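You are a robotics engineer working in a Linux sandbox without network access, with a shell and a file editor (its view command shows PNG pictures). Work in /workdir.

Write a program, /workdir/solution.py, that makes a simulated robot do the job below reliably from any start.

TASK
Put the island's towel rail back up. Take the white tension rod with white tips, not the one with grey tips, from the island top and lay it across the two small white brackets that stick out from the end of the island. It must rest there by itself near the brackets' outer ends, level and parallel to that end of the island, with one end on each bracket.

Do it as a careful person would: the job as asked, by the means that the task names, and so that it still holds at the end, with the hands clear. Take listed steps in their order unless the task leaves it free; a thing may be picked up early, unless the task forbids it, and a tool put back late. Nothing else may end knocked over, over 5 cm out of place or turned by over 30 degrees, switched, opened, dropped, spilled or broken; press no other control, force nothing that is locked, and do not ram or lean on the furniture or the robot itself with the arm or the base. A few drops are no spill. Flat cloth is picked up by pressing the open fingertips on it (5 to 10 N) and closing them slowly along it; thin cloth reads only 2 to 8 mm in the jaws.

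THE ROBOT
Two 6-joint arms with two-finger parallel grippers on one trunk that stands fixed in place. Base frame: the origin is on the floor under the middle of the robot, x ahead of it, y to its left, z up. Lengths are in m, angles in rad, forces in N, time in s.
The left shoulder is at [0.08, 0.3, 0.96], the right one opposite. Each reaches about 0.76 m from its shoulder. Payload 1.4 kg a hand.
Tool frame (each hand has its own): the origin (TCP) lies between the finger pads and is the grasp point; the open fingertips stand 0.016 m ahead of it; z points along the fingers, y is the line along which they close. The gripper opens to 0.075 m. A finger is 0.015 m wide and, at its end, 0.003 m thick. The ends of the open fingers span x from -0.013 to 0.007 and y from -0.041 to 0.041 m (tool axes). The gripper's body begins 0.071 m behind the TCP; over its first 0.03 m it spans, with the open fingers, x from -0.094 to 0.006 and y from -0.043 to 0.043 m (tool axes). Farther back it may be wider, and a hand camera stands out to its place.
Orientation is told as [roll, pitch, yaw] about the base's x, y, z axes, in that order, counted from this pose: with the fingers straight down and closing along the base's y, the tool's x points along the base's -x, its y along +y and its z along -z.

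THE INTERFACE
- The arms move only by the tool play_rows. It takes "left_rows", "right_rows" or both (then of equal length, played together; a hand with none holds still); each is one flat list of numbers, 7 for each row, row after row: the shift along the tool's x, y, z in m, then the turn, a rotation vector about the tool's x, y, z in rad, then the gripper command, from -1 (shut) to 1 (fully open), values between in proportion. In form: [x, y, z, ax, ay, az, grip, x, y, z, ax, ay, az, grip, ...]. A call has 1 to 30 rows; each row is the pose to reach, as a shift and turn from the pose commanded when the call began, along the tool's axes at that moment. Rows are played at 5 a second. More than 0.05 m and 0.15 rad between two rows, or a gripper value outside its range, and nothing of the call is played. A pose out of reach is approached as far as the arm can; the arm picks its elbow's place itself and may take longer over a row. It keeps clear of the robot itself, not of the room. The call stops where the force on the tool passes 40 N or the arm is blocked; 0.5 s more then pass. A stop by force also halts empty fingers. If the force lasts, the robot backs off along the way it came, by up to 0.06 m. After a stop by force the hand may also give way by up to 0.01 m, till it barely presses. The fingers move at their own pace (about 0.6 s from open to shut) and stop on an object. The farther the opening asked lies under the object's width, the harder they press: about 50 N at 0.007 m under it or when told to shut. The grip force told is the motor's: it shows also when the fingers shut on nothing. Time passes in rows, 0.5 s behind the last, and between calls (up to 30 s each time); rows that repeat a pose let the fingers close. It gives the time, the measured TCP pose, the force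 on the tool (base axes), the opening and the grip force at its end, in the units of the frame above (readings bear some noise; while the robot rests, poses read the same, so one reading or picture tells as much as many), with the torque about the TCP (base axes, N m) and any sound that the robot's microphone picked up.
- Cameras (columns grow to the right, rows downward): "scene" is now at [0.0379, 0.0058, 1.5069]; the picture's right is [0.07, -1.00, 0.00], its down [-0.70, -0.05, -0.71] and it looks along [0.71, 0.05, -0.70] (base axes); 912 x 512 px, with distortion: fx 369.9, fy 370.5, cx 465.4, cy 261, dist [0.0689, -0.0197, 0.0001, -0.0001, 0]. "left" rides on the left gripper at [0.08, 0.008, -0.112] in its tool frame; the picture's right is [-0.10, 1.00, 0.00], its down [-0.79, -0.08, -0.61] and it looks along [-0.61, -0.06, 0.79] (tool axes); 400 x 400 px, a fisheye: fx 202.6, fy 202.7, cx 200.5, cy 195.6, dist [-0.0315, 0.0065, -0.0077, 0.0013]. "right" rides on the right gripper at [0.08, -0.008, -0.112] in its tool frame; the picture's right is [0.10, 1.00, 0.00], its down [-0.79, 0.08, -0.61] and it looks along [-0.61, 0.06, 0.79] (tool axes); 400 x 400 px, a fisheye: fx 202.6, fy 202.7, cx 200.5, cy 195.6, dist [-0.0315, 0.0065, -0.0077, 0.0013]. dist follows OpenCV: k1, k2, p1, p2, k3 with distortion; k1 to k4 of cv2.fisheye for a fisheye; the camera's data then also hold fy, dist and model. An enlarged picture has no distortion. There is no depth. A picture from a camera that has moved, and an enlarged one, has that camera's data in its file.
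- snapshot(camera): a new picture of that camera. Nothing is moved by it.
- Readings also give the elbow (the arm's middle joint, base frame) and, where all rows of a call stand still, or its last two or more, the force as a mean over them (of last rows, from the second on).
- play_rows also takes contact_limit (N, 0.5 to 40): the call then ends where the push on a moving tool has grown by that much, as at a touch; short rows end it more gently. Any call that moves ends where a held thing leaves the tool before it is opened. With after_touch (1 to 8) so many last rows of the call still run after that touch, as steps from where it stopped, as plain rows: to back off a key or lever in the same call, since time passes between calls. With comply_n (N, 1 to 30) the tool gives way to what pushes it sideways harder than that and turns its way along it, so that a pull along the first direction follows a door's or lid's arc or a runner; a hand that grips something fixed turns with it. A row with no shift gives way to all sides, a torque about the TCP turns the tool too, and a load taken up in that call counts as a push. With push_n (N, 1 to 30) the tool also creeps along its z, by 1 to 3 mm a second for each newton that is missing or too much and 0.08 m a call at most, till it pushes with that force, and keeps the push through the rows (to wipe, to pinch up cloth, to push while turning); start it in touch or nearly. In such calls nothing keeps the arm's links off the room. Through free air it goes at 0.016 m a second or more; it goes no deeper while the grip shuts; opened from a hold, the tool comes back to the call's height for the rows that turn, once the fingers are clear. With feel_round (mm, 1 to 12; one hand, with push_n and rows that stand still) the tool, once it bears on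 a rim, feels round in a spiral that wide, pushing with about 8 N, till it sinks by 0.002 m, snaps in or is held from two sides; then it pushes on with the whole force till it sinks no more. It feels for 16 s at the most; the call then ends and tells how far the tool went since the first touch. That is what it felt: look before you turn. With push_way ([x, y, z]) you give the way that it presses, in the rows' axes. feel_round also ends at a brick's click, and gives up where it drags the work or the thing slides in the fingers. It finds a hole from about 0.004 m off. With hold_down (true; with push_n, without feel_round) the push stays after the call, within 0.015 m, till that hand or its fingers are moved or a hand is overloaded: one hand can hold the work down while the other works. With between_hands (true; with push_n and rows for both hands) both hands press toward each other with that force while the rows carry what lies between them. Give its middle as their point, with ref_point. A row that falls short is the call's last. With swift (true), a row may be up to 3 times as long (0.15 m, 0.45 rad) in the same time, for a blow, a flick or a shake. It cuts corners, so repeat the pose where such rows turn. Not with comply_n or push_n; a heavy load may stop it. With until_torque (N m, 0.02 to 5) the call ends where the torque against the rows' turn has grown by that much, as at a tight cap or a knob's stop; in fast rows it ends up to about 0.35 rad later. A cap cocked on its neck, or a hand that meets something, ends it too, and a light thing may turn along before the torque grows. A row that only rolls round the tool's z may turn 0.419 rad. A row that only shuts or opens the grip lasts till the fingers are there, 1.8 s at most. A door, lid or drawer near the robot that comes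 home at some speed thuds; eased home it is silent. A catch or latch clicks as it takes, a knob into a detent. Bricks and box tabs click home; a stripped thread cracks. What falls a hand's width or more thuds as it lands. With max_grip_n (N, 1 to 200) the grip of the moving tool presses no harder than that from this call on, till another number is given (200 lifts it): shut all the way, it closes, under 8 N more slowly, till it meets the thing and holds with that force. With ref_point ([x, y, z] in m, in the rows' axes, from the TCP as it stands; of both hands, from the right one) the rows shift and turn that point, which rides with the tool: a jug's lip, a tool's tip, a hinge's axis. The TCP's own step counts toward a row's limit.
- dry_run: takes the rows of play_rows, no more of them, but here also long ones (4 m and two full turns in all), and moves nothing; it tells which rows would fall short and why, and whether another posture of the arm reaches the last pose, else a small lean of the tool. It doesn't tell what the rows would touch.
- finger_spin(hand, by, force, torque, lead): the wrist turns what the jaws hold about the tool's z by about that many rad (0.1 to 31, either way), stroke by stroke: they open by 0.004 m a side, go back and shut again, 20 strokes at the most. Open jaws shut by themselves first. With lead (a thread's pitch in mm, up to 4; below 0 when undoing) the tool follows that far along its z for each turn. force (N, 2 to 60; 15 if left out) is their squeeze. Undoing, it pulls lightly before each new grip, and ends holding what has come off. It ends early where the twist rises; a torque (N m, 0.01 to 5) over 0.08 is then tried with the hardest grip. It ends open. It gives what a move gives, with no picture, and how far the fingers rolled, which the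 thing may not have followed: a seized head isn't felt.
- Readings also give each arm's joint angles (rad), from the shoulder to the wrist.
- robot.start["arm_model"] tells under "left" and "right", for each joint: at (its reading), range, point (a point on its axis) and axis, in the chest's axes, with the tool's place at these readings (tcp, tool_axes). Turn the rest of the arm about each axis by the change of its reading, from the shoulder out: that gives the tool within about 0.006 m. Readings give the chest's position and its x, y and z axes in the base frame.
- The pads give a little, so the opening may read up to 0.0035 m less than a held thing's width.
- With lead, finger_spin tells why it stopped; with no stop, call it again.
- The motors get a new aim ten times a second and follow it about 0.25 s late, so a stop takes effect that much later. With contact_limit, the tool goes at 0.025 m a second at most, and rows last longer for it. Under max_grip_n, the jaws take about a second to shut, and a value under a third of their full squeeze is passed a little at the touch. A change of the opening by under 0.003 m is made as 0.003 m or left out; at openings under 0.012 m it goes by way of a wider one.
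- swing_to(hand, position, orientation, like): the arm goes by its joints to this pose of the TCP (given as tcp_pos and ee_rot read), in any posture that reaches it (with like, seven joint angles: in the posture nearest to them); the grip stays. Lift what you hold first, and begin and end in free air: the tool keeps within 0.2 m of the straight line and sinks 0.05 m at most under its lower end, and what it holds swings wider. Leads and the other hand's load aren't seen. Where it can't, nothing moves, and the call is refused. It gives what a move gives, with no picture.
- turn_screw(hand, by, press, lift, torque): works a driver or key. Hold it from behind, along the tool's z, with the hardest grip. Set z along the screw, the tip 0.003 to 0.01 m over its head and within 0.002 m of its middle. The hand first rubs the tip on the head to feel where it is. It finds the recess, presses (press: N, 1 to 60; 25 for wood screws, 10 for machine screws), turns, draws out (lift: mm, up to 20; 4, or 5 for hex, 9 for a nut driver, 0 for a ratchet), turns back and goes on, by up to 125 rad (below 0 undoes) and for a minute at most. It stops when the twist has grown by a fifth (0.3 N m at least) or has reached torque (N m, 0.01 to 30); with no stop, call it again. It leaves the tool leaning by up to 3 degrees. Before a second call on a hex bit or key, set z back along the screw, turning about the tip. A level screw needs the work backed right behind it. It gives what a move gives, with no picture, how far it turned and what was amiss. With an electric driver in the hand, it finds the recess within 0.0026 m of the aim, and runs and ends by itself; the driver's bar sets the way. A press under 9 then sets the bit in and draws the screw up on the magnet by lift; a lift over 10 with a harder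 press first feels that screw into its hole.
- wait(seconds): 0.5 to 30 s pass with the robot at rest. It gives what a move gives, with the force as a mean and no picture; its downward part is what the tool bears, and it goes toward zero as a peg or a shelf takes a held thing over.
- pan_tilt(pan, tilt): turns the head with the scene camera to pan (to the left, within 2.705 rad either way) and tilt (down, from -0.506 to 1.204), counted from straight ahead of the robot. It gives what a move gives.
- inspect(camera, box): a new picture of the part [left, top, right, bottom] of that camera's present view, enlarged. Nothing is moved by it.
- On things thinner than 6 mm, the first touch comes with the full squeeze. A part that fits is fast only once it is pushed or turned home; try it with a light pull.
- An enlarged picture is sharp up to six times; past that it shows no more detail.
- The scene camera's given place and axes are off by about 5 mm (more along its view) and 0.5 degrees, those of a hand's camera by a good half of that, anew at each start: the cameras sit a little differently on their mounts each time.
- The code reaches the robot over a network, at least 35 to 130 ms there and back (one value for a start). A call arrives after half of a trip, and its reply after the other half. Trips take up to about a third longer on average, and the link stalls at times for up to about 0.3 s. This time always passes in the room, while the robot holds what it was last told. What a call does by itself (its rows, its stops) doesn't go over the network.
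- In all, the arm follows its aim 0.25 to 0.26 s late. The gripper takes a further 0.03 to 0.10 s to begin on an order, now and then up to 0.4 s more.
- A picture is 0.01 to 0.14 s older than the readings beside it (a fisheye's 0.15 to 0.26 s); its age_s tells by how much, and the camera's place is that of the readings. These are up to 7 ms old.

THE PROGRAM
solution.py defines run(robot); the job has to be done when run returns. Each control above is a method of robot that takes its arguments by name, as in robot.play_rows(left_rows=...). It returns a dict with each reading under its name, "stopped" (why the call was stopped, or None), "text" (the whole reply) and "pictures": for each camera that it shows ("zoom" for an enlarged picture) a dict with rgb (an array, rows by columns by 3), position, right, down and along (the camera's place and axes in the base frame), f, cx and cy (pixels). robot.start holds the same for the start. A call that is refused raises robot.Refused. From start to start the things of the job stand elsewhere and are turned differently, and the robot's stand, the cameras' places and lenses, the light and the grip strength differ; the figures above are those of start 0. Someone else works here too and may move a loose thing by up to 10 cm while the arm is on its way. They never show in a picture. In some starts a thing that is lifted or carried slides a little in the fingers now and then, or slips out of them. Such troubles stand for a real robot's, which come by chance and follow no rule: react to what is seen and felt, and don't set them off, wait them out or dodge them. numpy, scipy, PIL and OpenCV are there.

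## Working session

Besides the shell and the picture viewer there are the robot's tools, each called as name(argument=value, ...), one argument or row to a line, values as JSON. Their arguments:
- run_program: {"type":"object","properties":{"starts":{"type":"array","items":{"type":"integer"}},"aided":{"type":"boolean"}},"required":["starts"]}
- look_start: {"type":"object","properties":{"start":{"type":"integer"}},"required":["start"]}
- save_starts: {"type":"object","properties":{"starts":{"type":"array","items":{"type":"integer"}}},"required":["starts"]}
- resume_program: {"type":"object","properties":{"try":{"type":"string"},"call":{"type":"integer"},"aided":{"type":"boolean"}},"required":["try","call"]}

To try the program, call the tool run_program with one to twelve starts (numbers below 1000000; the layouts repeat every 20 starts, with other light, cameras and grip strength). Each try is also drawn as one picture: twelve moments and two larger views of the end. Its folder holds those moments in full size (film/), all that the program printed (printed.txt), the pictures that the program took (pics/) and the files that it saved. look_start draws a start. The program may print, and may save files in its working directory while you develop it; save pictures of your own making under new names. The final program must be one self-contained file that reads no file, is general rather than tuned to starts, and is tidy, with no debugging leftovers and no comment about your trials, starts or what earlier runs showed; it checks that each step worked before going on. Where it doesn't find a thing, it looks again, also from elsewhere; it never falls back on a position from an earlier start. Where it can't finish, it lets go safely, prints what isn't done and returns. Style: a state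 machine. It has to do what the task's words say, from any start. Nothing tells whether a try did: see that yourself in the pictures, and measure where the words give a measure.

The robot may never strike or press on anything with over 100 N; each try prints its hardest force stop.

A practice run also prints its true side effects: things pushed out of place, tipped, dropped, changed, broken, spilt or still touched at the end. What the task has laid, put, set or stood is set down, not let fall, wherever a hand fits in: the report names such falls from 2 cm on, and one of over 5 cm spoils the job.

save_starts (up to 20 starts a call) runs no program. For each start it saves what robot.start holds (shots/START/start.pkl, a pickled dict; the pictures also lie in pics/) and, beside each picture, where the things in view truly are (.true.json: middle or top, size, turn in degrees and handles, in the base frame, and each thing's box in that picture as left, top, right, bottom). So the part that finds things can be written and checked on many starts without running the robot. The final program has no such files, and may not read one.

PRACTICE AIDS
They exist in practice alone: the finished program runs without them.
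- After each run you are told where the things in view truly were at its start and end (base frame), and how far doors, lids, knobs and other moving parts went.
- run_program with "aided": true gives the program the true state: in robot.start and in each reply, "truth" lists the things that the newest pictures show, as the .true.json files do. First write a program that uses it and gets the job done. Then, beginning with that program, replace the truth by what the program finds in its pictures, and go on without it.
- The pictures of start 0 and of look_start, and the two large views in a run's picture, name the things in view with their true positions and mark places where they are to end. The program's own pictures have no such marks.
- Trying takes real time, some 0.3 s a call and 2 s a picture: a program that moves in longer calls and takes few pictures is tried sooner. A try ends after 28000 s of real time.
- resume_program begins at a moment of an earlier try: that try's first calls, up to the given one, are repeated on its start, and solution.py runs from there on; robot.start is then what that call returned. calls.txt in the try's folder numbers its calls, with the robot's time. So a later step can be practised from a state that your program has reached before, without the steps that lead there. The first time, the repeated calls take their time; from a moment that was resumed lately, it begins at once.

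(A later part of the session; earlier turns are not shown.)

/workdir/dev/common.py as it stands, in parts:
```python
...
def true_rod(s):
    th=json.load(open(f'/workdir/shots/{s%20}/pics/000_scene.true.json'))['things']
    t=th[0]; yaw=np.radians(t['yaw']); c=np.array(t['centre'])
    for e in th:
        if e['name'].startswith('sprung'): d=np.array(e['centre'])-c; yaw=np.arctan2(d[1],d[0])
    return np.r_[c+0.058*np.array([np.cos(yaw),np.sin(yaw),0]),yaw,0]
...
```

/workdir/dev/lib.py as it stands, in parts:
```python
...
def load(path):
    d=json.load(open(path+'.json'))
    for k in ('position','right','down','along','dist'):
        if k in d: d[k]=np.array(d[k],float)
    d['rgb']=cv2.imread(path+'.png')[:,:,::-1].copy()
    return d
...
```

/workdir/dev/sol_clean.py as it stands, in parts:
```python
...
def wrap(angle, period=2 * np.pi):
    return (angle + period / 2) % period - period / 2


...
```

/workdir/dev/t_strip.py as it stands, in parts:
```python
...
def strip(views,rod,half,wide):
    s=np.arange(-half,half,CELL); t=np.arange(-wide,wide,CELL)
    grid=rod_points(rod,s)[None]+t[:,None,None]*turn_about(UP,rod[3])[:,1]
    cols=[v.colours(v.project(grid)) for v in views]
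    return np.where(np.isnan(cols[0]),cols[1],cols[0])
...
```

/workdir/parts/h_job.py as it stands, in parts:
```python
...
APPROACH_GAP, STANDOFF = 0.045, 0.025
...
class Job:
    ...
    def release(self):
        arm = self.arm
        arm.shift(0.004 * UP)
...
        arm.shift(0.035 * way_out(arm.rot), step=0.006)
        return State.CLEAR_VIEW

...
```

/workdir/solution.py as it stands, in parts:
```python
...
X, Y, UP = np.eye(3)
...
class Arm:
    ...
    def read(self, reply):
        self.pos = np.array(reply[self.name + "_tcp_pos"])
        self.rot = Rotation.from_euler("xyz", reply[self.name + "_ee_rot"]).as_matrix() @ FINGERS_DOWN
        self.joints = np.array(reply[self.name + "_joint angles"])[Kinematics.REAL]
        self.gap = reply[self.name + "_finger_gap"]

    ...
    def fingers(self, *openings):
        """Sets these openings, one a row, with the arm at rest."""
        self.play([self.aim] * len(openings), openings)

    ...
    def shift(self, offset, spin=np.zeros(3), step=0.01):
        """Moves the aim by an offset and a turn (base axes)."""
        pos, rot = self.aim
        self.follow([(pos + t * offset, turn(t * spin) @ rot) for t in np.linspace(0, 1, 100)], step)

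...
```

```bash
cd /workdir && cat dev/ed.py && python3 - <<'EOF'
p='parts/h_job.py'
s=open(p).read()
old="""        arm.shift(0.004 * UP)
        arm.fingers(0.018, 0.026, 0.034, APPROACH_GAP, APPROACH_GAP)
"""
new="""        arm.shift(0.004 * UP)
        # Barely open jaws still cage the rod, so that it comes to rest between them and doesn't roll off.
        arm.fingers(*[arm.gap + 0.002] * 4)
        arm.fingers(*[arm.gap + 0.003] * 3, 0.023, 0.023, 0.03, 0.038, APPROACH_GAP, APPROACH_GAP)
"""
assert old in s
open(p,'w').write(s.replace(old,new))
EOF
bash dev/build.sh dev/spy.py && wc -l solution.py && cat parts/b_kin.py parts/c_view.py parts/d_island.py
```

```text
def sub(f,a,b):
    f='/workdir/parts/'+f if '/' not in f else f
    s=open(f).read(); assert s.count(a)==1,(f,s.count(a),a); open(f,'w').write(s.replace(a,b))
def between(f,a,b,new):
    f='/workdir/parts/'+f if '/' not in f else f
    s=open(f).read(); i=s.index(a); j=s.index(b,i) if b else len(s); open(f,'w').write(s[:i]+new+s[j:])
1094 solution.py
class Kinematics:
    """Closed-form model of one arm: a turntable, three pitch joints and two wrist joints."""

    NEUTRAL = np.array([0, 0, np.pi / 2, np.pi / 2, np.pi / 2, 0])
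    REAL = [0, 1, 3, 4, 5, 6]

    def __init__(self, model, chest):
        at = np.array(model["at"])[self.REAL]
        self.limits = np.array(model["range"])[self.REAL]
        points = np.array(model["point"])[self.REAL] + chest
        axes = unit(np.array(model["axis"])[self.REAL])
        tcp = np.array(model["tcp"]) + chest
        for j in range(6):
            rot = turn(axes[j] * (self.NEUTRAL[j] - at[j]))
            points[j + 1:] = (points[j + 1:] - points[j]) @ rot.T + points[j]
            axes[j + 1:] = axes[j + 1:] @ rot.T
            tcp = rot @ (tcp - points[j]) + points[j]
        self.base, self.shoulder = points[0], points[1]
        wrist = np.array([points[5][0], points[5][1], points[4][2]])
        self.upper, self.fore = points[2] - points[1], points[3] - points[2]
        self.neck, self.hand = wrist - points[3], tcp - wrist
        self.signs = np.sign([axes[0][2], axes[4][0], axes[5][2]])

    def chain(self, q):
        """Shoulder, elbow, wrist pitch joint, wrist centre and TCP, and the tool's axes."""
        d = np.asarray(q) - self.NEUTRAL
        rot = turn(UP * self.signs[0] * d[0])
        points = [self.base + rot @ (self.shoulder - self.base)]
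        for angle, link in zip(d[1:4], (self.upper, self.fore, self.neck)):
            rot = rot @ turn([0, angle, 0])
            points.append(points[-1] + rot @ link)
        rot = rot @ turn([self.signs[1] * d[4], 0, 0]) @ turn(UP * self.signs[2] * d[5])
        points.append(points[-1] + rot @ self.hand)
        return np.array(points), rot @ FINGERS_DOWN

    def pose(self, q):
        points, rot = self.chain(q)
        return points[-1], rot

    def capsules(self, q):
        """Segments with radii: base, upper arm, elbow, forearm, wrist, then the gripper with its camera."""
        (shoulder, elbow, pitch, wrist, tcp), rot = self.chain(q)
        hand = np.array([[-0.043, 0, -0.09], [-0.03, -0.05, -0.08], [-0.03, 0.05, -0.08], [-0.003, 0, 0.005],
                         [0.08, 0, -0.115]]) @ rot.T + tcp
        parts = [(self.base - 0.05 * UP, shoulder, 0.05), (shoulder, elbow, 0.04), (elbow, elbow + 0.06 * UP, 0.055),
                 (elbow + 0.055 * UP, pitch, 0.035), (pitch, wrist, 0.045), (wrist, hand[0], 0.035),
                 (hand[1], hand[2], 0.035), (hand[0], hand[3], 0.022), (wrist, hand[4], 0.02)]
        return [np.array(column) for column in zip(*parts)]

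    def hides(self, q, eye, points, parts=slice(None)):
        starts, ends, radii = (column[parts] for column in self.capsules(q))
        return (segment_distance(eye, points[:, None], starts, ends) < radii).any(1)

    def solve(self, pos, rot):
        """Joint angles for poses (N x 3, N x 3 x 3), and the least room left to any limit (rad)."""
        rot = np.reshape(rot, (-1, 3, 3)) @ FINGERS_DOWN
        wrist = np.reshape(pos, (-1, 3)) - rot @ self.hand - self.base
        heading = np.arctan2(wrist[:, 1], wrist[:, 0])
        local = turn(-heading[:, None] * UP) @ rot
        pitch = np.arctan2(local[:, 0, 2], local[:, 2, 2])
        side = -np.arcsin(np.clip(local[:, 1, 2], -1, 1))
        roll = np.arctan2(local[:, 1, 0], local[:, 1, 1])
        upper, fore, neck, shoulder = (v[2] + 1j * v[0] for v in
                                       (self.upper, self.fore, self.neck, self.shoulder - self.base))
        span = wrist[:, 2] + 1j * np.hypot(wrist[:, 0], wrist[:, 1]) - shoulder - neck * np.exp(1j * pitch)
        cosine = (abs(span) ** 2 - abs(upper) ** 2 - abs(fore) ** 2) / (2 * abs(upper) * abs(fore))
        bend = np.arccos(np.clip(cosine, -1, 1))
        elbow = bend - np.angle(fore / upper)
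        lift = np.angle(span / (upper + fore * np.exp(1j * elbow)))
        q = self.NEUTRAL + np.stack([heading * self.signs[0], lift, elbow, pitch - lift - elbow,
                                     side * self.signs[1], roll * self.signs[2]], 1)
        room = np.minimum(q - self.limits[:, 0], self.limits[:, 1] - q).min(1)
        return q, np.minimum(room, np.where(abs(cosine) < 1, bend - 0.35, -abs(cosine)))


def segment_distance(a0, a1, b0, b1):
    """Least distance between segments; the arguments broadcast over their leading axes."""
    u, v, w = a1 - a0, b1 - b0, a0 - b0
    uu, uv, vv, uw, vw = ((p * q).sum(-1) for p, q in ((u, u), (u, v), (v, v), (u, w), (v, w)))
    s = np.clip((uv * vw - vv * uw) / (uu * vv - uv * uv + 1e-12), 0, 1)
    t = np.clip((uv * s + vw) / (vv + 1e-12), 0, 1)
    s = np.clip((uv * t - uw) / (uu + 1e-12), 0, 1)
    return np.linalg.norm(w + s[..., None] * u - t[..., None] * v, axis=-1)
class View:
    """A picture with its camera. mount_error is a turn and a shift that correct the camera's given pose."""

    def __init__(self, data, mount_error=np.zeros(6)):
        self.rgb = np.asarray(data["rgb"], np.float32)
        self.position = data["position"] + mount_error[3:]
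        self.axes = np.array([data["right"], data["down"], data["along"]]) @ turn(mount_error[:3]).T
        self.focal = np.array([data["f"], data.get("fy", data["f"])])
        self.centre = np.array([data["cx"], data["cy"]])
        self.dist = data["dist"] if data.get("model") else np.zeros(5)
        self.size = np.array(self.rgb.shape[1::-1])
        self.fields = {}

    def project(self, points):
        seen = (np.asarray(points, float) - self.position) @ self.axes.T
        flat = seen[..., :2] / np.maximum(seen[..., 2:], 1e-6)
        squared = np.minimum((flat ** 2).sum(-1, keepdims=True), 3)
        return flat * np.polyval([self.dist[4], self.dist[1], self.dist[0], 1], squared) * self.focal + self.centre

    def shows(self, pixels, margin=1):
        return ((pixels >= margin) & (pixels <= self.size - 1 - margin)).all(-1)

    def colours(self, grid):
        """Colours at points (rows x columns x 3), NaN outside the picture."""
        pixels = self.project(grid)
        colours = cv2.remap(self.rgb, pixels.astype(np.float32), None, cv2.INTER_LINEAR)
        colours[~self.shows(pixels)] = np.nan
        return colours

    def edges(self, blur):
        if blur not in self.fields:
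            self.fields[blur] = edge_field(self.rgb, blur, 1.5)
        return self.fields[blur]


# What an outline expects on its inner side (to the left of its tangent): any change, brighter, warmer.
NO_EDGE, ANY_EDGE, BRIGHT_EDGE = (0, 0, 0), (1, 0, 0), (0.4, 0.7, 0)
WOOD_EDGE, ROD_EDGE = (0.4, 0, 0.8), (0.6, 0.4, -0.3)


def edge_field(image, blur, crowding):
    """Edges spread over `blur` pixels: doubled direction, brightness slope and warmth slope, each saturating."""
    image = cv2.GaussianBlur(image, (0, 0), 1.0)
    gx, gy = (cv2.Sobel(image, cv2.CV_32F, *order, scale=1 / 8) for order in ((1, 0), (0, 1)))
    xx, yy, xy = (gx * gx).sum(2), (gy * gy).sum(2), (gx * gy).sum(2)
    scale = (xx + yy + 20 + crowding * cv2.GaussianBlur(xx + yy, (0, 0), 2.0))[..., None]
    slopes = np.dstack([g @ np.float32(mix) for mix in ([0.58, 0.58, 0.58], [0.71, 0, -0.71]) for g in (gx, gy)])
    field = np.dstack([np.dstack([yy - xx, -2 * xy]) / scale, 0.6 * slopes / np.sqrt(scale)])
    return cv2.GaussianBlur(field, (0, 0), blur) * np.float32(np.hypot(1.6, blur))


def edge_weights(tangents, kinds):
    """For outline points with these tangents in a picture, the weights of the edge field's channels."""
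    tx, ty = unit(tangents).T
    return np.float32(np.stack([tx * tx - ty * ty, 2 * tx * ty, ty, -tx, ty, -tx], 1) * np.repeat(kinds, 2, 1))


class Match:
    """An outline laid over pictures, linear in its parameters (counted in standard deviations)."""

    def __init__(self, outline, views, params, sigma):
        self.parts = []
        for view in views:
            points, tangents, kinds = outline(params, view.position)
            pixels = view.project(points)
            weights = edge_weights(view.project(points + 1e-4 * tangents) - pixels, kinds)
            keep = view.shows(pixels, 3) & kinds.any(1)
            if keep.any():
                slopes = [(view.project(outline(params + 0.01 * step, view.position)[0]) - pixels)[keep].ravel() / 0.01
                          for step in np.diag(sigma)]
                self.parts.append((view, keep, pixels[keep], np.array(slopes), weights[keep]))

    def values(self, steps, blur):
        """How well each outline point lies on an edge, one array for each picture."""
        for view, _, pixels, slopes, weights in self.parts:
            moved = (pixels + (steps @ slopes).reshape(len(steps), -1, 2)).astype(np.float32)
            yield np.einsum("tpc,pc->tp", cv2.remap(view.edges(blur), moved, None, cv2.INTER_LINEAR), weights)

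    def score(self, steps, blur):
        return sum((v.sum(1) for v in self.values(steps, blur)), np.zeros(len(steps)))


def fit_outline(outline, views, prior, sigma, blurs, start, spread):
    """The parameters at which the outline best lies on the pictures' edges, searched coarse to fine."""
    random = np.random.default_rng(0)
    mean, cover = (start - prior) / sigma, np.eye(len(sigma)) * spread ** 2
    for blur in blurs:
        match, anchor = Match(outline, views, prior + mean * sigma, sigma), mean
        for _ in range(5):
            tries = random.multivariate_normal(mean, cover, 1200)
            scores = match.score(tries - anchor, blur) - 0.5 * (tries ** 2).sum(1)
            best = tries[np.argsort(scores)[-60:]]
            cover = 0.25 * cover + (best - mean).T @ (best - mean) / len(best)
            mean = best[-20:].mean(0)
    return prior + mean * sigma


def support(outline, views, params):
    """For each outline point, how clear an edge the pictures show there."""
    match = Match(outline, views, params, np.ones(len(params)))
    found = np.zeros(len(outline(params, views[0].position)[0]))
    for values, (_, keep, *_) in zip(match.values(np.zeros((1, len(params))), 1), match.parts):
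        found[keep] = np.maximum(found[keep], values[0])
    return found
def woodiness(colours):
    return (colours[..., 0] - colours[..., 2]) / (colours.sum(-1) + 30)


def level_grid(origin, heading, xs, ys):
    rot = turn_about(UP, heading)
    return np.asarray(origin, float) + xs[:, None, None] * rot[:, 0] + ys[None, :, None] * rot[:, 1]


class Island:
    def __init__(self, x, y, heading):
        self.origin, self.heading, self.rot = np.array([x, y, 0]), heading, turn_about(UP, heading)

    def point(self, local):
        return self.origin + np.asarray(local, float) @ self.rot.T

    def local(self, points):
        return (points - self.origin) @ self.rot

    def is_over_top(self, points):
        local = self.local(points)
        return (local[..., 0] > 0) & (local[..., 1] < TOP_LEFT) & (local[..., 1] > TOP_RIGHT)


def strip_mean(sums, cell, x0, x1, y0, y1):
    """For each cell of a summed-area table, the mean over a rectangle beside it (NaN if little of it is seen)."""
    rows, columns = (np.arange(n - 1) for n in sums.shape[:2])
    r0, r1 = (np.clip(rows + round(x / cell), 0, len(rows)) for x in (x0, x1))
    c0, c1 = (np.clip(columns + round(y / cell), 0, len(columns)) for y in (y0, y1))
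    band = sums[r1] - sums[r0]
    total, seen = np.moveaxis(band[:, c1] - band[:, c0], -1, 0)
    return np.where(seen > 0.3 * (x1 - x0) * (y1 - y0) / cell ** 2, total / np.maximum(seen, 1), np.nan)


def search_island(view):
    """A rough place of the island, from the end and the two sides of its wooden top, or None."""
    cell, band, depth = 0.008, 0.032, 0.28
    xs, ys = np.arange(0.1, 1.5, cell), np.arange(-1.2, 1.2, cell)
    best, island = 0.1, None
    for heading in np.radians(np.arange(-90, 91, 2.5)):
        grid = level_grid(TOP_Z * UP, heading, xs, ys)
        wood = woodiness(view.colours(grid))
        sums = cv2.integral(np.dstack([np.nan_to_num(wood), np.isfinite(wood)]).astype(np.float64))
        borders = [((0, band, TOP_RIGHT, TOP_LEFT), (-band, 0, TOP_RIGHT, TOP_LEFT)),
                   ((0, depth, TOP_LEFT - band, TOP_LEFT), (0, depth, TOP_LEFT, TOP_LEFT + band)),
                   ((0, depth, TOP_RIGHT, TOP_RIGHT + band), (0, depth, TOP_RIGHT - band, TOP_RIGHT))]
        steps = np.nan_to_num([strip_mean(sums, cell, *inner) - strip_mean(sums, cell, *outer)
                               for inner, outer in borders])
        score = steps.mean(0) + steps.min(0)
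        if score.max() > best:
            best, island = score.max(), Island(*grid[np.unravel_index(score.argmax(), score.shape)][:2], heading)
    return island


def island_outline(params, eye):
    """Edges of the brackets (their tops first) and of the top. params: x, y, heading, the camera's mount error."""
    island = Island(*params[:3])
    eye_y = island.local(eye)[1]
    tops, lines = [], []
    for middle in (BRACKET_Y, -BRACKET_Y):
        for side in (1, -1):
            y, low = middle + side * BRACKET_HALF_WIDTH, BRACKET_UNDERSIDE_Z
            tops.append(([-0.045 + 0.04 * side, y, BRACKET_Z], [-0.045 - 0.04 * side, y, BRACKET_Z], 24, BRIGHT_EDGE))
            lines.append(([BRACKET_END, y, BRACKET_Z - 0.012], [BRACKET_END, y, low + 0.012], 10, ANY_EDGE))
            lines.append(([BRACKET_END + 0.012, y, low], [-0.04, y, low], 8,
                          ANY_EDGE if side * (eye_y - y) > 0.08 else NO_EDGE))
    for z, count, kind in ((TOP_UNDERSIDE_Z, 60, WOOD_EDGE), (TOP_Z - 0.0043, 30, BRIGHT_EDGE)):
        lines.append(([0, TOP_LEFT - 0.01, z], [0, TOP_RIGHT + 0.01, z], count, kind))
    for y, side in ((TOP_LEFT, 1), (TOP_RIGHT, -1)):
        x0, x1, rim, seam = 0.155 + 0.145 * side, 0.155 - 0.145 * side, TOP_Z - 0.0013, TOP_SEAM - 0.002 * side
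        z = TOP_UNDERSIDE_Z if side * (eye_y - y) > 0 else rim
        lines += [([x0, y, z], [x1, y, z], 30, WOOD_EDGE), ([x0, seam, rim], [x1, seam, rim], 15, BRIGHT_EDGE)]
    starts, ends, counts, kinds = zip(*tops, *lines)
    points = island.point(np.vstack([np.linspace(*line) for line in zip(starts, ends, counts)]))
    tangents = np.repeat(unit(np.subtract(ends, starts)), counts, 0) @ island.rot.T
    return (points - eye - params[6:]) @ turn(params[3:6]) + eye, tangents, np.repeat(kinds, counts, 0)


def fit_island(rough, overview, close_ups):
    """The island and the camera's mount error, or None if the brackets aren't seen where they belong."""
    prior = np.r_[rough.point([0.008, 0, 0])[:2], rough.heading, np.zeros(6)]
    sigma = np.array([0.014, 0.014, 0.025, 0.007, 0.007, 0.007, 0.005, 0.005, 0.006])
    params = fit_outline(island_outline, [overview], prior, sigma, (6, 3, 1.5), prior, 1)
    params = fit_outline(island_outline, [overview, *close_ups], prior, sigma, (3, 1.5, 1), params, 0.2)
    bracket_tops = support(island_outline, close_ups, params)[:96].reshape(2, -1)
    return (Island(*params[:3]), params[3:]) if bracket_tops.mean(1).min() > 0.3 else None
```

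run_program(
  starts=[100,101,102,103,104,105,106,107,108,109,110,111],
)

```text
start 100: the program ran to its end; ended at 88 s after 66 calls; force stops 0; side effects: none; picture: runs/018_start100/film.png
truly, at the start (base frame, m): white-tipped tension rod middle [0.588, -0.046, 0.93], turned 81.0 degrees; sprung end of the white-tipped tension rod middle [0.618, 0.14, 0.93], slid to -0.0 (shut 0.0, open 0.05)
truly, at the end (base frame, m): white-tipped tension rod middle [0.484, -0.163, 0.885], turned 90.0 degrees
truly, parts that move: sprung end of the white-tipped tension rod slides from 0 (shut) to 50 (open) mm: -0 at the start, -0 to -0 on the way, -0 at the end; right island drawer slides from 0 (shut) to 300 (open) mm: 0 at the start, 0 to 0 on the way, 0 at the end
  plan right brackets=True along -0.08 lean 35 rolls -18 0 blind 0.22
The rod rests on both brackets, near their outer ends.

start 101: the program ran to its end; ended at 89 s after 71 calls; force stops 0; side effects: none; picture: runs/018_start101/film.png
truly, at the start (base frame, m): white-tipped tension rod middle [0.611, 0.007, 0.93], turned 122.0 degrees; sprung end of the white-tipped tension rod middle [0.511, 0.166, 0.93], slid to -0.0 (shut 0.0, open 0.05)
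truly, at the end (base frame, m): white-tipped tension rod middle [0.431, -0.114, 0.885], turned 90.0 degrees
truly, parts that move: sprung end of the white-tipped tension rod slides from 0 (shut) to 50 (open) mm: -0 at the start, -0 to -0 on the way, -0 at the end; right island drawer slides from 0 (shut) to 300 (open) mm: 0 at the start, 0 to 0 on the way, 0 at the end
  plan left brackets=True along 0.02 lean 35 rolls 10 0 blind 0.17
The rod rests on both brackets, near their outer ends.

start 102: the program ran to its end; ended at 82 s after 65 calls; force stops 0; side effects: none; picture: runs/018_start102/film.png
truly, at the start (base frame, m): white-tipped tension rod middle [0.645, 0.088, 0.93], turned 128.0 degrees; sprung end of the white-tipped tension rod middle [0.529, 0.237, 0.93], slid to -0.0 (shut 0.0, open 0.05)
truly, at the end (base frame, m): white-tipped tension rod middle [0.388, -0.069, 0.885], turned 90.0 degrees
truly, parts that move: sprung end of the white-tipped tension rod slides from 0 (shut) to 50 (open) mm: -0 at the start, -0 to -0 on the way, -0 at the end; right island drawer slides from 0 (shut) to 300 (open) mm: 0 at the start, 0 to 0 on the way, 0 at the end
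  plan left brackets=True along 0.02 lean 35 rolls 7 0 blind 0.17
The rod rests on both brackets, near their outer ends.

start 103: the program ran to its end; ended at 87 s after 72 calls; force stops 0; side effects: none; picture: runs/018_start103/film.png
truly, at the start (base frame, m): white-tipped tension rod middle [0.431, 0.487, 0.93], turned -64.0 degrees; right island drawer middle [0.573, 0.6, 0.784], slid to 0.0 (shut 0.0, open 0.3); sprung end of the white-tipped tension rod middle [0.513, 0.318, 0.93], slid to -0.0 (shut 0.0, open 0.05)
truly, at the end (base frame, m): white-tipped tension rod middle [0.308, 0.304, 0.885], turned -45.0 degrees
truly, parts that move: right island drawer slides from 0 (shut) to 300 (open) mm: 0 at the start, 0 to 0 on the way, 0 at the end; sprung end of the white-tipped tension rod slides from 0 (shut) to 50 (open) mm: -0 at the start, -0 to -0 on the way, -0 at the end
  plan left brackets=True along -0.02 lean 15 rolls 2 0 blind 0.11
the rod isn't in its place yet; next: ALIGN
The rod rests on both brackets, near their outer ends.

start 104: the program ran to its end; ended at 81 s after 65 calls; force stops 0; side effects: none; picture: runs/018_start104/film.png
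truly, at the start (base frame, m): white-tipped tension rod middle [0.507, 0.53, 0.93], turned -56.0 degrees; sprung end of the white-tipped tension rod middle [0.613, 0.375, 0.93], slid to -0.0 (shut 0.0, open 0.05)
truly, at the end (base frame, m): white-tipped tension rod middle [0.312, 0.302, 0.885], turned -45.0 degrees
truly, parts that move: sprung end of the white-tipped tension rod slides from 0 (shut) to 50 (open) mm: -0 at the start, -0 to -0 on the way, -0 at the end; right island drawer slides from 0 (shut) to 300 (open) mm: 0 at the start, 0 to 0 on the way, 0 at the end
  plan left brackets=True along -0.02 lean 15 rolls 15 0 blind 0.11
The rod rests on both brackets, near their outer ends.

start 105: the program ran to its end; ended at 78 s after 65 calls; force stops 0; side effects: none; picture: runs/018_start105/film.png
truly, at the start (base frame, m): white-tipped tension rod middle [0.466, 0.008, 0.93], turned -1.0 degrees; sprung end of the white-tipped tension rod middle [0.655, 0.005, 0.93], slid to -0.0 (shut 0.0, open 0.05)
truly, at the end (base frame, m): white-tipped tension rod middle [0.439, 0.25, 0.885], turned 45.0 degrees
truly, parts that move: sprung end of the white-tipped tension rod slides from 0 (shut) to 50 (open) mm: -0 at the start, -0 to -0 on the way, -0 at the end
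  plan left brackets=True along -0.02 lean 25 rolls -10 8 blind 0.50
The rod rests on both brackets, near their outer ends.

start 106: the program ran to its end; ended at 79 s after 65 calls; force stops 0; side effects: none; picture: runs/018_start106/film.png
truly, at the start (base frame, m): white-tipped tension rod middle [0.522, 0.11, 0.93], turned 9.0 degrees; right island drawer middle [0.644, 0.176, 0.784], slid to 0.0 (shut 0.0, open 0.3); sprung end of the white-tipped tension rod middle [0.708, 0.14, 0.93], slid to -0.0 (shut 0.0, open 0.05)
truly, at the end (base frame, m): white-tipped tension rod middle [0.382, -0.122, 0.885], turned -45.0 degrees
truly, parts that move: right island drawer slides from 0 (shut) to 300 (open) mm: 0 at the start, 0 to 0 on the way, 0 at the end; sprung end of the white-tipped tension rod slides from 0 (shut) to 50 (open) mm: -0 at the start, -0 to -0 on the way, -0 at the end
  plan left brackets=True along -0.04 lean 30 rolls 0 0 blind 0.22
The rod rests on both brackets, near their outer ends.

start 107: the program ran to its end; ended at 83 s after 64 calls; force stops 0; side effects: none; picture: runs/018_start107/film.png
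truly, at the start (base frame, m): white-tipped tension rod middle [0.544, -0.055, 0.93], turned 94.0 degrees; sprung end of the white-tipped tension rod middle [0.531, 0.132, 0.93], slid to -0.0 (shut 0.0, open 0.05)
truly, at the end (base frame, m): white-tipped tension rod middle [0.383, -0.115, 0.885], turned 90.0 degrees
truly, parts that move: sprung end of the white-tipped tension rod slides from 0 (shut) to 50 (open) mm: -0 at the start, -0 to -0 on the way, -0 at the end; right island drawer slides from 0 (shut) to 300 (open) mm: 0 at the start, 0 to 0 on the way, 0 at the end
  plan left brackets=True along 0.02 lean 30 rolls 15 0 blind 0.11
The rod rests on both brackets, near their outer ends.

start 108: the program ran to its end; ended at 72 s after 57 calls; force stops 0; side effects: none; picture: runs/018_start108/film.png
truly, at the start (base frame, m): white-tipped tension rod middle [0.428, 0.506, 0.929], turned -45.0 degrees; right island drawer middle [0.573, 0.6, 0.784], slid to 0.0 (shut 0.0, open 0.3)
truly, at the end (base frame, m): white-tipped tension rod middle [0.311, 0.303, 0.885], turned -46.0 degrees
truly, parts that move: right island drawer slides from 0 (shut) to 300 (open) mm: 0 at the start, 0 to 0 on the way, 0 at the end; sprung end of the white-tipped tension rod slides from 0 (shut) to 50 (open) mm: -0 at the start, -0 to -0 on the way, -0 at the end
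  plan left brackets=True along -0.02 lean 15 rolls 0 0 blind 0.11
The rod rests on both brackets, near their outer ends.

start 109: the program ran to its end; ended at 88 s after 64 calls; force stops 0; side effects: none; picture: runs/018_start109/film.png
truly, at the start (base frame, m): white-tipped tension rod middle [0.64, -0.161, 0.93], turned 158.0 degrees; sprung end of the white-tipped tension rod middle [0.466, -0.089, 0.93], slid to -0.0 (shut 0.0, open 0.05)
truly, at the end (base frame, m): white-tipped tension rod middle [0.384, 0.047, 0.885], turned -89.0 degrees
truly, parts that move: sprung end of the white-tipped tension rod slides from 0 (shut) to 50 (open) mm: -0 at the start, -0 to -0 on the way, -0 at the end; right island drawer slides from 0 (shut) to 300 (open) mm: 0 at the start, 0 to 0 on the way, 0 at the end
  plan right brackets=True along 0.00 lean 35 rolls 5 0 blind 0.17
The rod rests on both brackets, near their outer ends.

start 110: the program ran to its end; ended at 90 s after 65 calls; force stops 0; side effects: none; picture: runs/018_start110/film.png
truly, at the start (base frame, m): white-tipped tension rod middle [0.654, -0.094, 0.93], turned -134.0 degrees; sprung end of the white-tipped tension rod middle [0.522, -0.229, 0.93], slid to -0.0 (shut 0.0, open 0.05)
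truly, at the end (base frame, m): white-tipped tension rod middle [0.484, -0.056, 0.885], turned -90.0 degrees
truly, parts that move: sprung end of the white-tipped tension rod slides from 0 (shut) to 50 (open) mm: -0 at the start, -0 to -0 on the way, -0 at the end; right island drawer slides from 0 (shut) to 300 (open) mm: 0 at the start, 0 to 0 on the way, 0 at the end
  plan right brackets=True along 0.02 lean 35 rolls -7 0 blind 0.17
The rod rests on both brackets, near their outer ends.

start 111: the program ran to its end; ended at 79 s after 62 calls; force stops 0; side effects: none; picture: runs/018_start111/film.png
truly, at the start (base frame, m): white-tipped tension rod middle [0.588, -0.076, 0.93], turned -118.0 degrees; sprung end of the white-tipped tension rod middle [0.499, -0.242, 0.93], slid to -0.0 (shut 0.0, open 0.05)
truly, at the end (base frame, m): white-tipped tension rod middle [0.384, 0.05, 0.885], turned -90.0 degrees
truly, parts that move: sprung end of the white-tipped tension rod slides from 0 (shut) to 50 (open) mm: -0 at the start, -0 to -0 on the way, -0 at the end; right island drawer slides from 0 (shut) to 300 (open) mm: 0 at the start, 0 to 0 on the way, 0 at the end
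  plan right brackets=True along 0.00 lean 30 rolls -5 0 blind 0.17
The rod rests on both brackets, near their outer ends.
```

```bash
cd /workdir && ls runs/018_start100 runs/018_start100/film && sed -n 1,25p dev/t_plan.py && grep -h "FAIL\|stop\]" runs/018_*/trace.txt
```

```text
runs/018_start100:
calls.txt
film
film.png
pics
printed.txt
rec.pkl
solution.py
trace.txt

runs/018_start100/film:
00_0s.png
01_12s.png
02_14s.png
03_18s.png
04_27s.png
05_32s.png
06_44s.png
07_51s.png
08_64s.png
09_76s.png
10_84s.png
11_88s.png
exec(open('dev/common.py').read())
for f in ('a_head','b_kin','c_view','e_rod','f_plan'): exec(open(f'parts/{f}.py').read())
class Isl:
    def __init__(s,x,y,h): s.heading=np.radians(h); s.rot=turn(UP*s.heading); s.o=np.array([x,y,0])
    def point(s,p): return s.o+np.array(p)@s.rot.T
class A: pass
I={0:(.556,-.109,0),1:(.506,-.059,0),2:(.456,-.009,0),3:(.4,.315,45),4:(.4,.315,45),5:(.53,.238,-45),6:(.472,-.109,45),7:(.456,-.059,0),8:(.4,.315,45),9:(.456,-.009,0),10:(.556,-.109,0),11:(.456,-.009,0),12:(.506,-.059,0),13:(.472,-.109,45),14:(.435,.35,45),15:(.53,.167,-45),16:(.456,-.059,0),17:(.506,-.059,0),18:(.456,-.059,0),19:(.506,-.009,0)}
if __name__=='__main__':
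  for s in range(20):
    d=pickle.load(open(f'shots/{s}/start.pkl','rb')); arms=[]
    for h in ('left','right'):
        a=A(); a.name=h; a.model=Kinematics(d['arm_model'][h],np.array(d['chest position'])); arms.append(a)
    t=time.time(); eye=d['pictures']['scene']['position']; p=plan_transfer(arms,true_rod(s),Isl(*I[s]),eye)
    if p is None: print(s,None); continue
    print(s,p.arm.name,'along %.2f lean %.0f rolls'%(p.along,np.degrees(p.lean)),np.degrees([p.pick[4],p.route[1][4],p.rest[4]]),'turn %.0f blind %.2f t %.1f'%(np.degrees(p.rest[3]-p.pick[3]),p.blindness(eye),time.time()-t))
FAIL the rod isn't in its place yet
```

View /workdir/runs/018_start106/film.png

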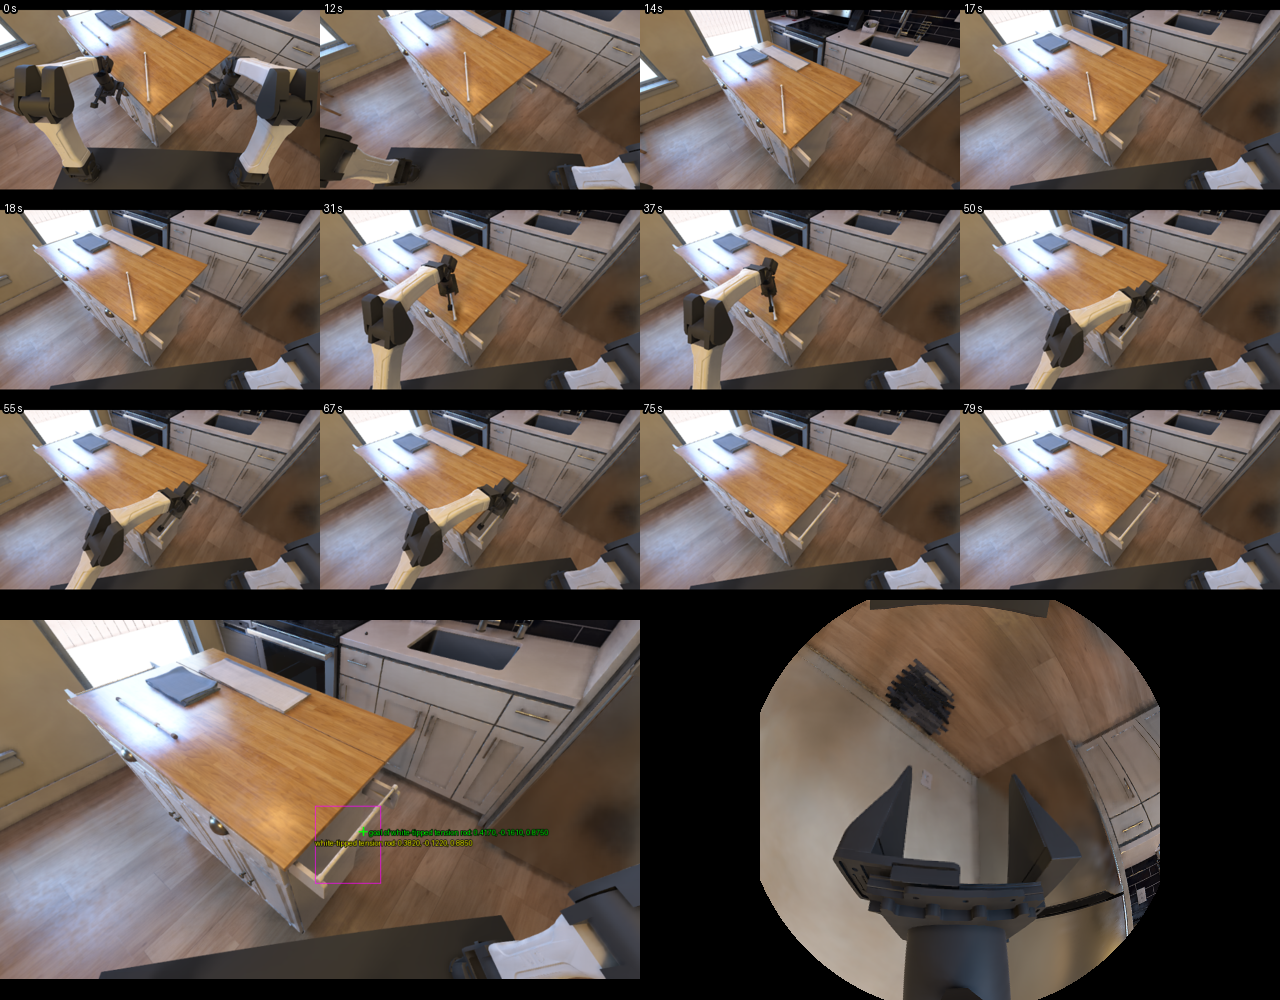

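```bash
cd /workdir && cat > dev/meas.py <<'EOF'
# stdin: start x y z yaw (the reported true end pose)
import sys,numpy as np
I={0:(.556,-.109,0),1:(.506,-.059,0),2:(.456,-.009,0),3:(.4,.315,45),4:(.4,.315,45),5:(.53,.238,-45),6:(.472,-.109,45),7:(.456,-.059,0),8:(.4,.315,45),9:(.456,-.009,0),10:(.556,-.109,0),11:(.456,-.009,0),12:(.506,-.059,0),13:(.472,-.109,45),14:(.435,.35,45),15:(.53,.167,-45),16:(.456,-.059,0),17:(.506,-.059,0),18:(.456,-.059,0),19:(.506,-.009,0)}
for l in sys.stdin:
    if not l.strip(): continue
    s,x,y,z,a=map(float,l.split()); ox,oy,h=I[int(s)%20]; h=np.radians(h); a=np.radians(a)
    m=np.array([x,y])+0.0557*np.array([np.cos(a),np.sin(a)])-[ox,oy]
    u=m@[np.cos(h),np.sin(h)]; v=m@[-np.sin(h),np.cos(h)]; d=(np.degrees(a-h))%180-90
    print(f"{int(s):6d} from bracket tip {1e3*(u+0.0945):5.1f} mm (goal 19.5)  lengthwise {1e3*v:5.1f} mm  skew {d:4.1f} deg  z {z}")
EOF
python3 dev/meas.py <<'EOF'
100 0.484 -0.163 0.885 90
101 0.431 -0.114 0.885 90
102 0.388 -0.069 0.885 90
103 0.308 0.304 0.885 -45
104 0.312 0.302 0.885 -45
105 0.439 0.25 0.885 45
106 0.382 -0.122 0.885 -45
107 0.383 -0.115 0.885 90
108 0.311 0.303 0.885 -46
109 0.384 0.047 0.885 -89
110 0.484 -0.056 0.885 -90
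111 0.384 0.05 0.885 -90
EOF
for r in 018_start102 018_start103 018_start105; do echo == $r; grep -v "^  n" runs/$r/trace.txt | cut -c1-150 | sed 's/fit-true.*ends/ends/'; done
```

```text
   100 from bracket tip  22.5 mm (goal 19.5)  lengthwise   1.7 mm  skew  0.0 deg  z 0.885
   101 from bracket tip  19.5 mm (goal 19.5)  lengthwise   0.7 mm  skew  0.0 deg  z 0.885
   102 from bracket tip  26.5 mm (goal 19.5)  lengthwise  -4.3 mm  skew  0.0 deg  z 0.885
   103 from bracket tip  21.7 mm (goal 19.5)  lengthwise   1.6 mm  skew  0.0 deg  z 0.885
   104 from bracket tip  23.1 mm (goal 19.5)  lengthwise  -2.7 mm  skew  0.0 deg  z 0.885
   105 from bracket tip  21.7 mm (goal 19.5)  lengthwise  -0.2 mm  skew  0.0 deg  z 0.885
   106 from bracket tip  21.7 mm (goal 19.5)  lengthwise  -1.3 mm  skew  0.0 deg  z 0.885
   107 from bracket tip  21.5 mm (goal 19.5)  lengthwise  -0.3 mm  skew  0.0 deg  z 0.885
   108 from bracket tip  22.1 mm (goal 19.5)  lengthwise  -1.2 mm  skew -1.0 deg  z 0.885
   109 from bracket tip  23.5 mm (goal 19.5)  lengthwise   0.3 mm  skew  1.0 deg  z 0.885
   110 from bracket tip  22.5 mm (goal 19.5)  lengthwise  -2.7 mm  skew  0.0 deg  z 0.885
   111 from bracket tip  22.5 mm (goal 19.5)  lengthwise   3.3 mm  skew  0.0 deg  z 0.885
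== 018_start102
CLEAR_VIEW after call 0
FIND_ISLAND after call 4
  island [ 0.454 -0.009  0.   ] -0.0013982015138310458 [ 0.0033  0.0003  0.0002 -0.0003  0.0003 -0.0039]
CHECK_BRACKETS after call 11
  locate_rod n14 q 0.04 fit-guess [ 0.0405 -0.002   0.      0.1508  0.    ] ends [ 0.0156 -0.1998 -0.0446  0.196 ]
FIND_ROD after call 14
  rod_on_line n16 q 1.03 fit-guess [-0.0565  0.0612  0.     -0.002   0.    ] ends [ 0.2786 -0.0165  0.0323  0.2992]
  tips 1.0105861
APPROACH after call 16
  handfit q 1.22 [ 0.0104 -0.002   0.      0.01    0.    ]
  handfit q 1.24 [ 0.0104 -0.002   0.      0.01    0.    ]
  locate_rod n24 q 0.91 fit-guess [-0.0004  0.0002  0.      0.      0.    ] ends [ 0.2782 -0.0163  0.0319  0.2993]
  plan left brackets=True along 0.02 lean 35 rolls 7 0 blind 0.17
GRASP after call 24
  locate_rod n33 q 0.87 fit-guess [0.0038 0.0019 0.     0.     0.    ] ends [ 0.2824 -0.0146  0.0361  0.3011]
CARRY after call 33
ALIGN after call 37
  locate_rod n42 q 0.88 fit-guess [-0.0018 -0.001   0.     -0.007   0.    ] ends [-0.0792 -0.201  -0.077   0.1994]
  locate_rod n47 q 0.90 fit-guess [-0.0008 -0.001   0.     -0.004   0.    ] ends [-0.0761 -0.2026 -0.0737  0.1978]
SET_DOWN after call 47
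  locate_rod n53 q 0.83 fit-guess [ 0.0026 -0.0014  0.      0.01    0.    ] ends [-0.0699 -0.2054 -0.0709  0.195 ]
RELEASE after call 53
CLEAR_VIEW after call 57
CHECK_BRACKETS after call 59
  locate_rod n62 q 1.01 fit-guess [-0.014 -0.005  0.     0.002  0.   ] ends [-0.0686 -0.2052 -0.0694  0.1952]
  locate_rod n65 q 1.02 fit-guess [-0.014 -0.005  0.     0.002  0.   ] ends [-0.0686 -0.2052 -0.0694  0.1952]
== 018_start103
CLEAR_VIEW after call 0
FIND_ISLAND after call 4
  island [0.3983 0.3111 0.    ] 0.7853626179131735 [ 0.0085 -0.0103  0.0012 -0.0022  0.0006 -0.0086]
CHECK_BRACKETS after call 11
  locate_rod n14 q 0.04 fit-guess [-0.0115 -0.0449  0.     -0.0829  0.    ] ends [-0.1115 -0.2231 -0.0783  0.1759]
FIND_ROD after call 14
  rod_on_line n16 q 1.08 fit-guess [ 0.0199 -0.0499  0.     -0.002   0.    ] ends [ 0.1907  0.235   0.0596 -0.1434]
  tips 0.9895333
APPROACH after call 16
  handfit q 1.29 [ 0.005   0.0058  0.     -0.0549  0.    ]
  handfit q 1.29 [ 0.0023  0.0067  0.     -0.045   0.    ]
  locate_rod n24 q 0.81 fit-guess [ 0.0005 -0.0002  0.     -0.003   0.    ] ends [ 0.1916  0.2343  0.0593 -0.1437]
  plan left brackets=True along -0.02 lean 15 rolls 2 0 blind 0.11
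GRASP after call 24
  locate_rod n32 q 0.84 fit-guess [-0.0002 -0.0005  0.     -0.004   0.    ] ends [ 0.191   0.2344  0.0584 -0.1434]
CARRY after call 32
ALIGN after call 35
  locate_rod n39 q 0.87 fit-guess [-0.0077  0.0042 -0.     -0.037   0.    ] ends [-0.0696  0.209  -0.0824 -0.1911]
  locate_rod n43 q 0.86 fit-guess [ 0.0006  0.0008 -0.      0.      0.    ] ends [-0.0721  0.2    -0.0731 -0.2004]
SET_DOWN after call 43
  locate_rod n50 q 0.85 fit-guess [ 0.0028 -0.0006  0.      0.035   0.    ] ends [-0.0743  0.1922 -0.0613 -0.208 ]
FAIL the rod isn't in its place yet
ALIGN after call 51
  locate_rod n55 q 0.85 fit-guess [-0.0006 -0.002  -0.      0.      0.    ] ends [-0.0761  0.198  -0.0759 -0.2024]
SET_DOWN after call 55
  locate_rod n60 q 0.85 fit-guess [ 0.0007  0.0001  0.     -0.003   0.    ] ends [-0.0749  0.1994 -0.0759 -0.201 ]
RELEASE after call 60
CLEAR_VIEW after call 64
CHECK_BRACKETS after call 66
  locate_rod n69 q 0.93 fit-guess [-0.0129 -0.014   0.      0.      0.    ] ends [-0.074   0.1994 -0.074  -0.201 ]
  locate_rod n72 q 0.93 fit-guess [-0.0129 -0.014   0.      0.      0.    ] ends [-0.074   0.1994 -0.074  -0.201 ]
== 018_start105
CLEAR_VIEW after call 0
FIND_ISLAND after call 4
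  island [0.5257 0.2418 0.    ] -0.7844722728413758 [-0.0007 -0.0082 -0.0002  0.0005 -0.0002  0.0036]
CHECK_BRACKETS after call 11
  locate_rod n14 q 0.17 fit-guess [-0.0335  0.0219  0.      0.032   0.    ] ends [-0.1006  0.1919 -0.0878 -0.2083]
FIND_ROD after call 14
  rod_on_line n16 q 1.23 fit-guess [ 0.0746  0.003   0.     -0.01    0.    ] ends [ 0.0151 -0.3081  0.3013 -0.0281]
  tips 0.805061
APPROACH after call 16
  handfit q 1.22 [ 0.002  -0.      0.      0.0549  0.    ]
  handfit q 1.16 [ 0.008  -0.0011  0.      0.05    0.    ]
  locate_rod n24 q 1.15 fit-guess [-0.0006 -0.0004  0.     -0.002   0.    ] ends [ 0.0147 -0.3086  0.3015 -0.0291]
  plan left brackets=True along -0.02 lean 25 rolls -10 8 blind 0.50
GRASP after call 24
  locate_rod n34 q 1.03 fit-guess [-0.0006  0.0004  0.      0.004   0.    ] ends [ 0.015  -0.3088  0.3001 -0.0277]
CARRY after call 34
ALIGN after call 38
  locate_rod n42 q 0.88 fit-guess [-0.0011  0.0034  0.      0.004   0.    ] ends [-0.0786 -0.1981 -0.0786  0.2023]
  locate_rod n46 q 0.88 fit-guess [ 0.0004  0.001   0.     -0.001   0.    ] ends [-0.0744 -0.2001 -0.0759  0.2003]
SET_DOWN after call 46
  locate_rod n53 q 0.70 fit-guess [-0.0007 -0.0007  0.      0.002   0.    ] ends [-0.0714 -0.1994 -0.0733  0.201 ]
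RELEASE after call 53
CLEAR_VIEW after call 57
CHECK_BRACKETS after call 59
  locate_rod n62 q 1.07 fit-guess [-0.0106  0.014   0.      0.005   0.    ] ends [-0.0714 -0.1978 -0.0734  0.2026]
  locate_rod n65 q 1.07 fit-guess [-0.0106  0.014   0.      0.005   0.    ] ends [-0.0714 -0.1978 -0.0734  0.2026]
```

```bash
cd /workdir && cat > dev/moved0.py <<'EOF'
exec(open('dev/t_plan.py').read().split("if __name__")[0])
import re
for pre in sys.argv[1:]:
  for d in sorted(glob.glob(f'runs/{pre}_start*'),key=lambda d:int(d.split('start')[1])):
    s=int(d.split('start')[1]); rec=pickle.load(open(d+'/rec.pkl','rb')); r=[x for x in rec if x['name']=='rod_on_line' and x['q']>0.45]
    if not r: continue
    t=true_rod(s%20); e=r[0]['fit']-t
    tips=re.findall(r'tips ([\d.]+)',open(d+'/trace.txt').read())
    print(d[5:].ljust(16),'first fit - layout start: %4.0f %4.0f mm %5.1f deg'%(e[0]*1e3,e[1]*1e3,np.degrees(wrap(e[3]))),'tips',[round(float(x),2) for x in tips])
EOF
python3 dev/moved0.py 012 013 014 018
```

```text
012_start20      first fit - layout start:    3   -4 mm   0.2 deg tips [1.02]
012_start21      first fit - layout start:    2    4 mm   0.3 deg tips [1.03]
012_start22      first fit - layout start:    9    1 mm   0.6 deg tips [1.01]
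012_start23      first fit - layout start:    5   10 mm  -0.1 deg tips [1.01]
012_start24      first fit - layout start:   -9   11 mm   0.4 deg tips [1.02]
012_start25      first fit - layout start:    3   -2 mm  -0.1 deg tips [1.01]
012_start26      first fit - layout start:    7    0 mm  -0.1 deg tips [0.98]
012_start27      first fit - layout start:    1   -2 mm   0.6 deg tips [1.03, 1.03]
012_start28      first fit - layout start:    3   13 mm   1.2 deg tips [1.02, 1.03, 1.02, 1.02]
012_start29      first fit - layout start:    2    1 mm   0.1 deg tips [1.0]
013_start30      first fit - layout start:   10    3 mm  -0.2 deg tips [0.94]
013_start31      first fit - layout start:    4    4 mm   0.1 deg tips [1.0]
013_start32      first fit - layout start:   12    1 mm  -0.0 deg tips [0.98]
013_start33      first fit - layout start:    2    4 mm   0.5 deg tips [1.0]
013_start34      first fit - layout start:    2    5 mm  -0.2 deg tips [0.98]
013_start35      first fit - layout start:    4   -7 mm   0.5 deg tips [1.0]
013_start36      first fit - layout start:    3    1 mm  -0.6 deg tips [0.86]
013_start37      first fit - layout start:   12   11 mm   0.3 deg tips [0.99, 0.98]
013_start38      first fit - layout start:    6    1 mm  -0.1 deg tips [0.98]
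013_start39      first fit - layout start:    0    6 mm  -0.4 deg tips [0.99]
014_start5       first fit - layout start:   -6    1 mm   0.5 deg tips [0.87]
014_start14      first fit - layout start:    2    1 mm  -0.5 deg tips [0.94]
014_start15      first fit - layout start:   11    5 mm   0.1 deg tips [0.82]
014_start17      first fit - layout start:    8    4 mm  -0.0 deg tips [0.95, 0.98]
014_start25      first fit - layout start:    2   -1 mm  -0.1 deg tips [0.88]
014_start28      first fit - layout start:    2   12 mm   1.2 deg tips [1.01]
014_start40      first fit - layout start:   11   -0 mm   0.0 deg tips [1.01]
014_start45      first fit - layout start:    6    3 mm   0.2 deg tips [0.76]
014_start47      first fit - layout start:    2   -2 mm  -0.1 deg tips [1.01]
014_start54      first fit - layout start:    4   12 mm  -0.0 deg tips [0.96]
014_start55      first fit - layout start:    4   -7 mm  -0.1 deg tips [0.82]
014_start57      first fit - layout start:    8    2 mm   0.1 deg tips [0.99, 0.98]
018_start100     first fit - layout start:    4    3 mm   0.0 deg tips [1.0]
018_start101     first fit - layout start:   10   -3 mm   0.1 deg tips [1.02]
018_start102     first fit - layout start:    0   -2 mm  -0.0 deg tips [1.01]
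018_start103     first fit - layout start:   -2   -3 mm   0.0 deg tips [0.99]
018_start104     first fit - layout start:    9    2 mm  -0.8 deg tips [1.0]
018_start105     first fit - layout start:   -5    4 mm   0.3 deg tips [0.81]
018_start106     first fit - layout start:   -2   10 mm   0.3 deg tips [0.76]
018_start107     first fit - layout start:    5   -3 mm   0.0 deg tips [1.01]
018_start108     first fit - layout start:   -2    5 mm   0.4 deg tips [1.0]
018_start109     first fit - layout start:    3   -4 mm  -0.5 deg tips [0.96]
018_start110     first fit - layout start:    5    7 mm  -0.1 deg tips [0.9]
018_start111     first fit - layout start:    3   -3 mm  -0.1 deg tips [1.0]
```

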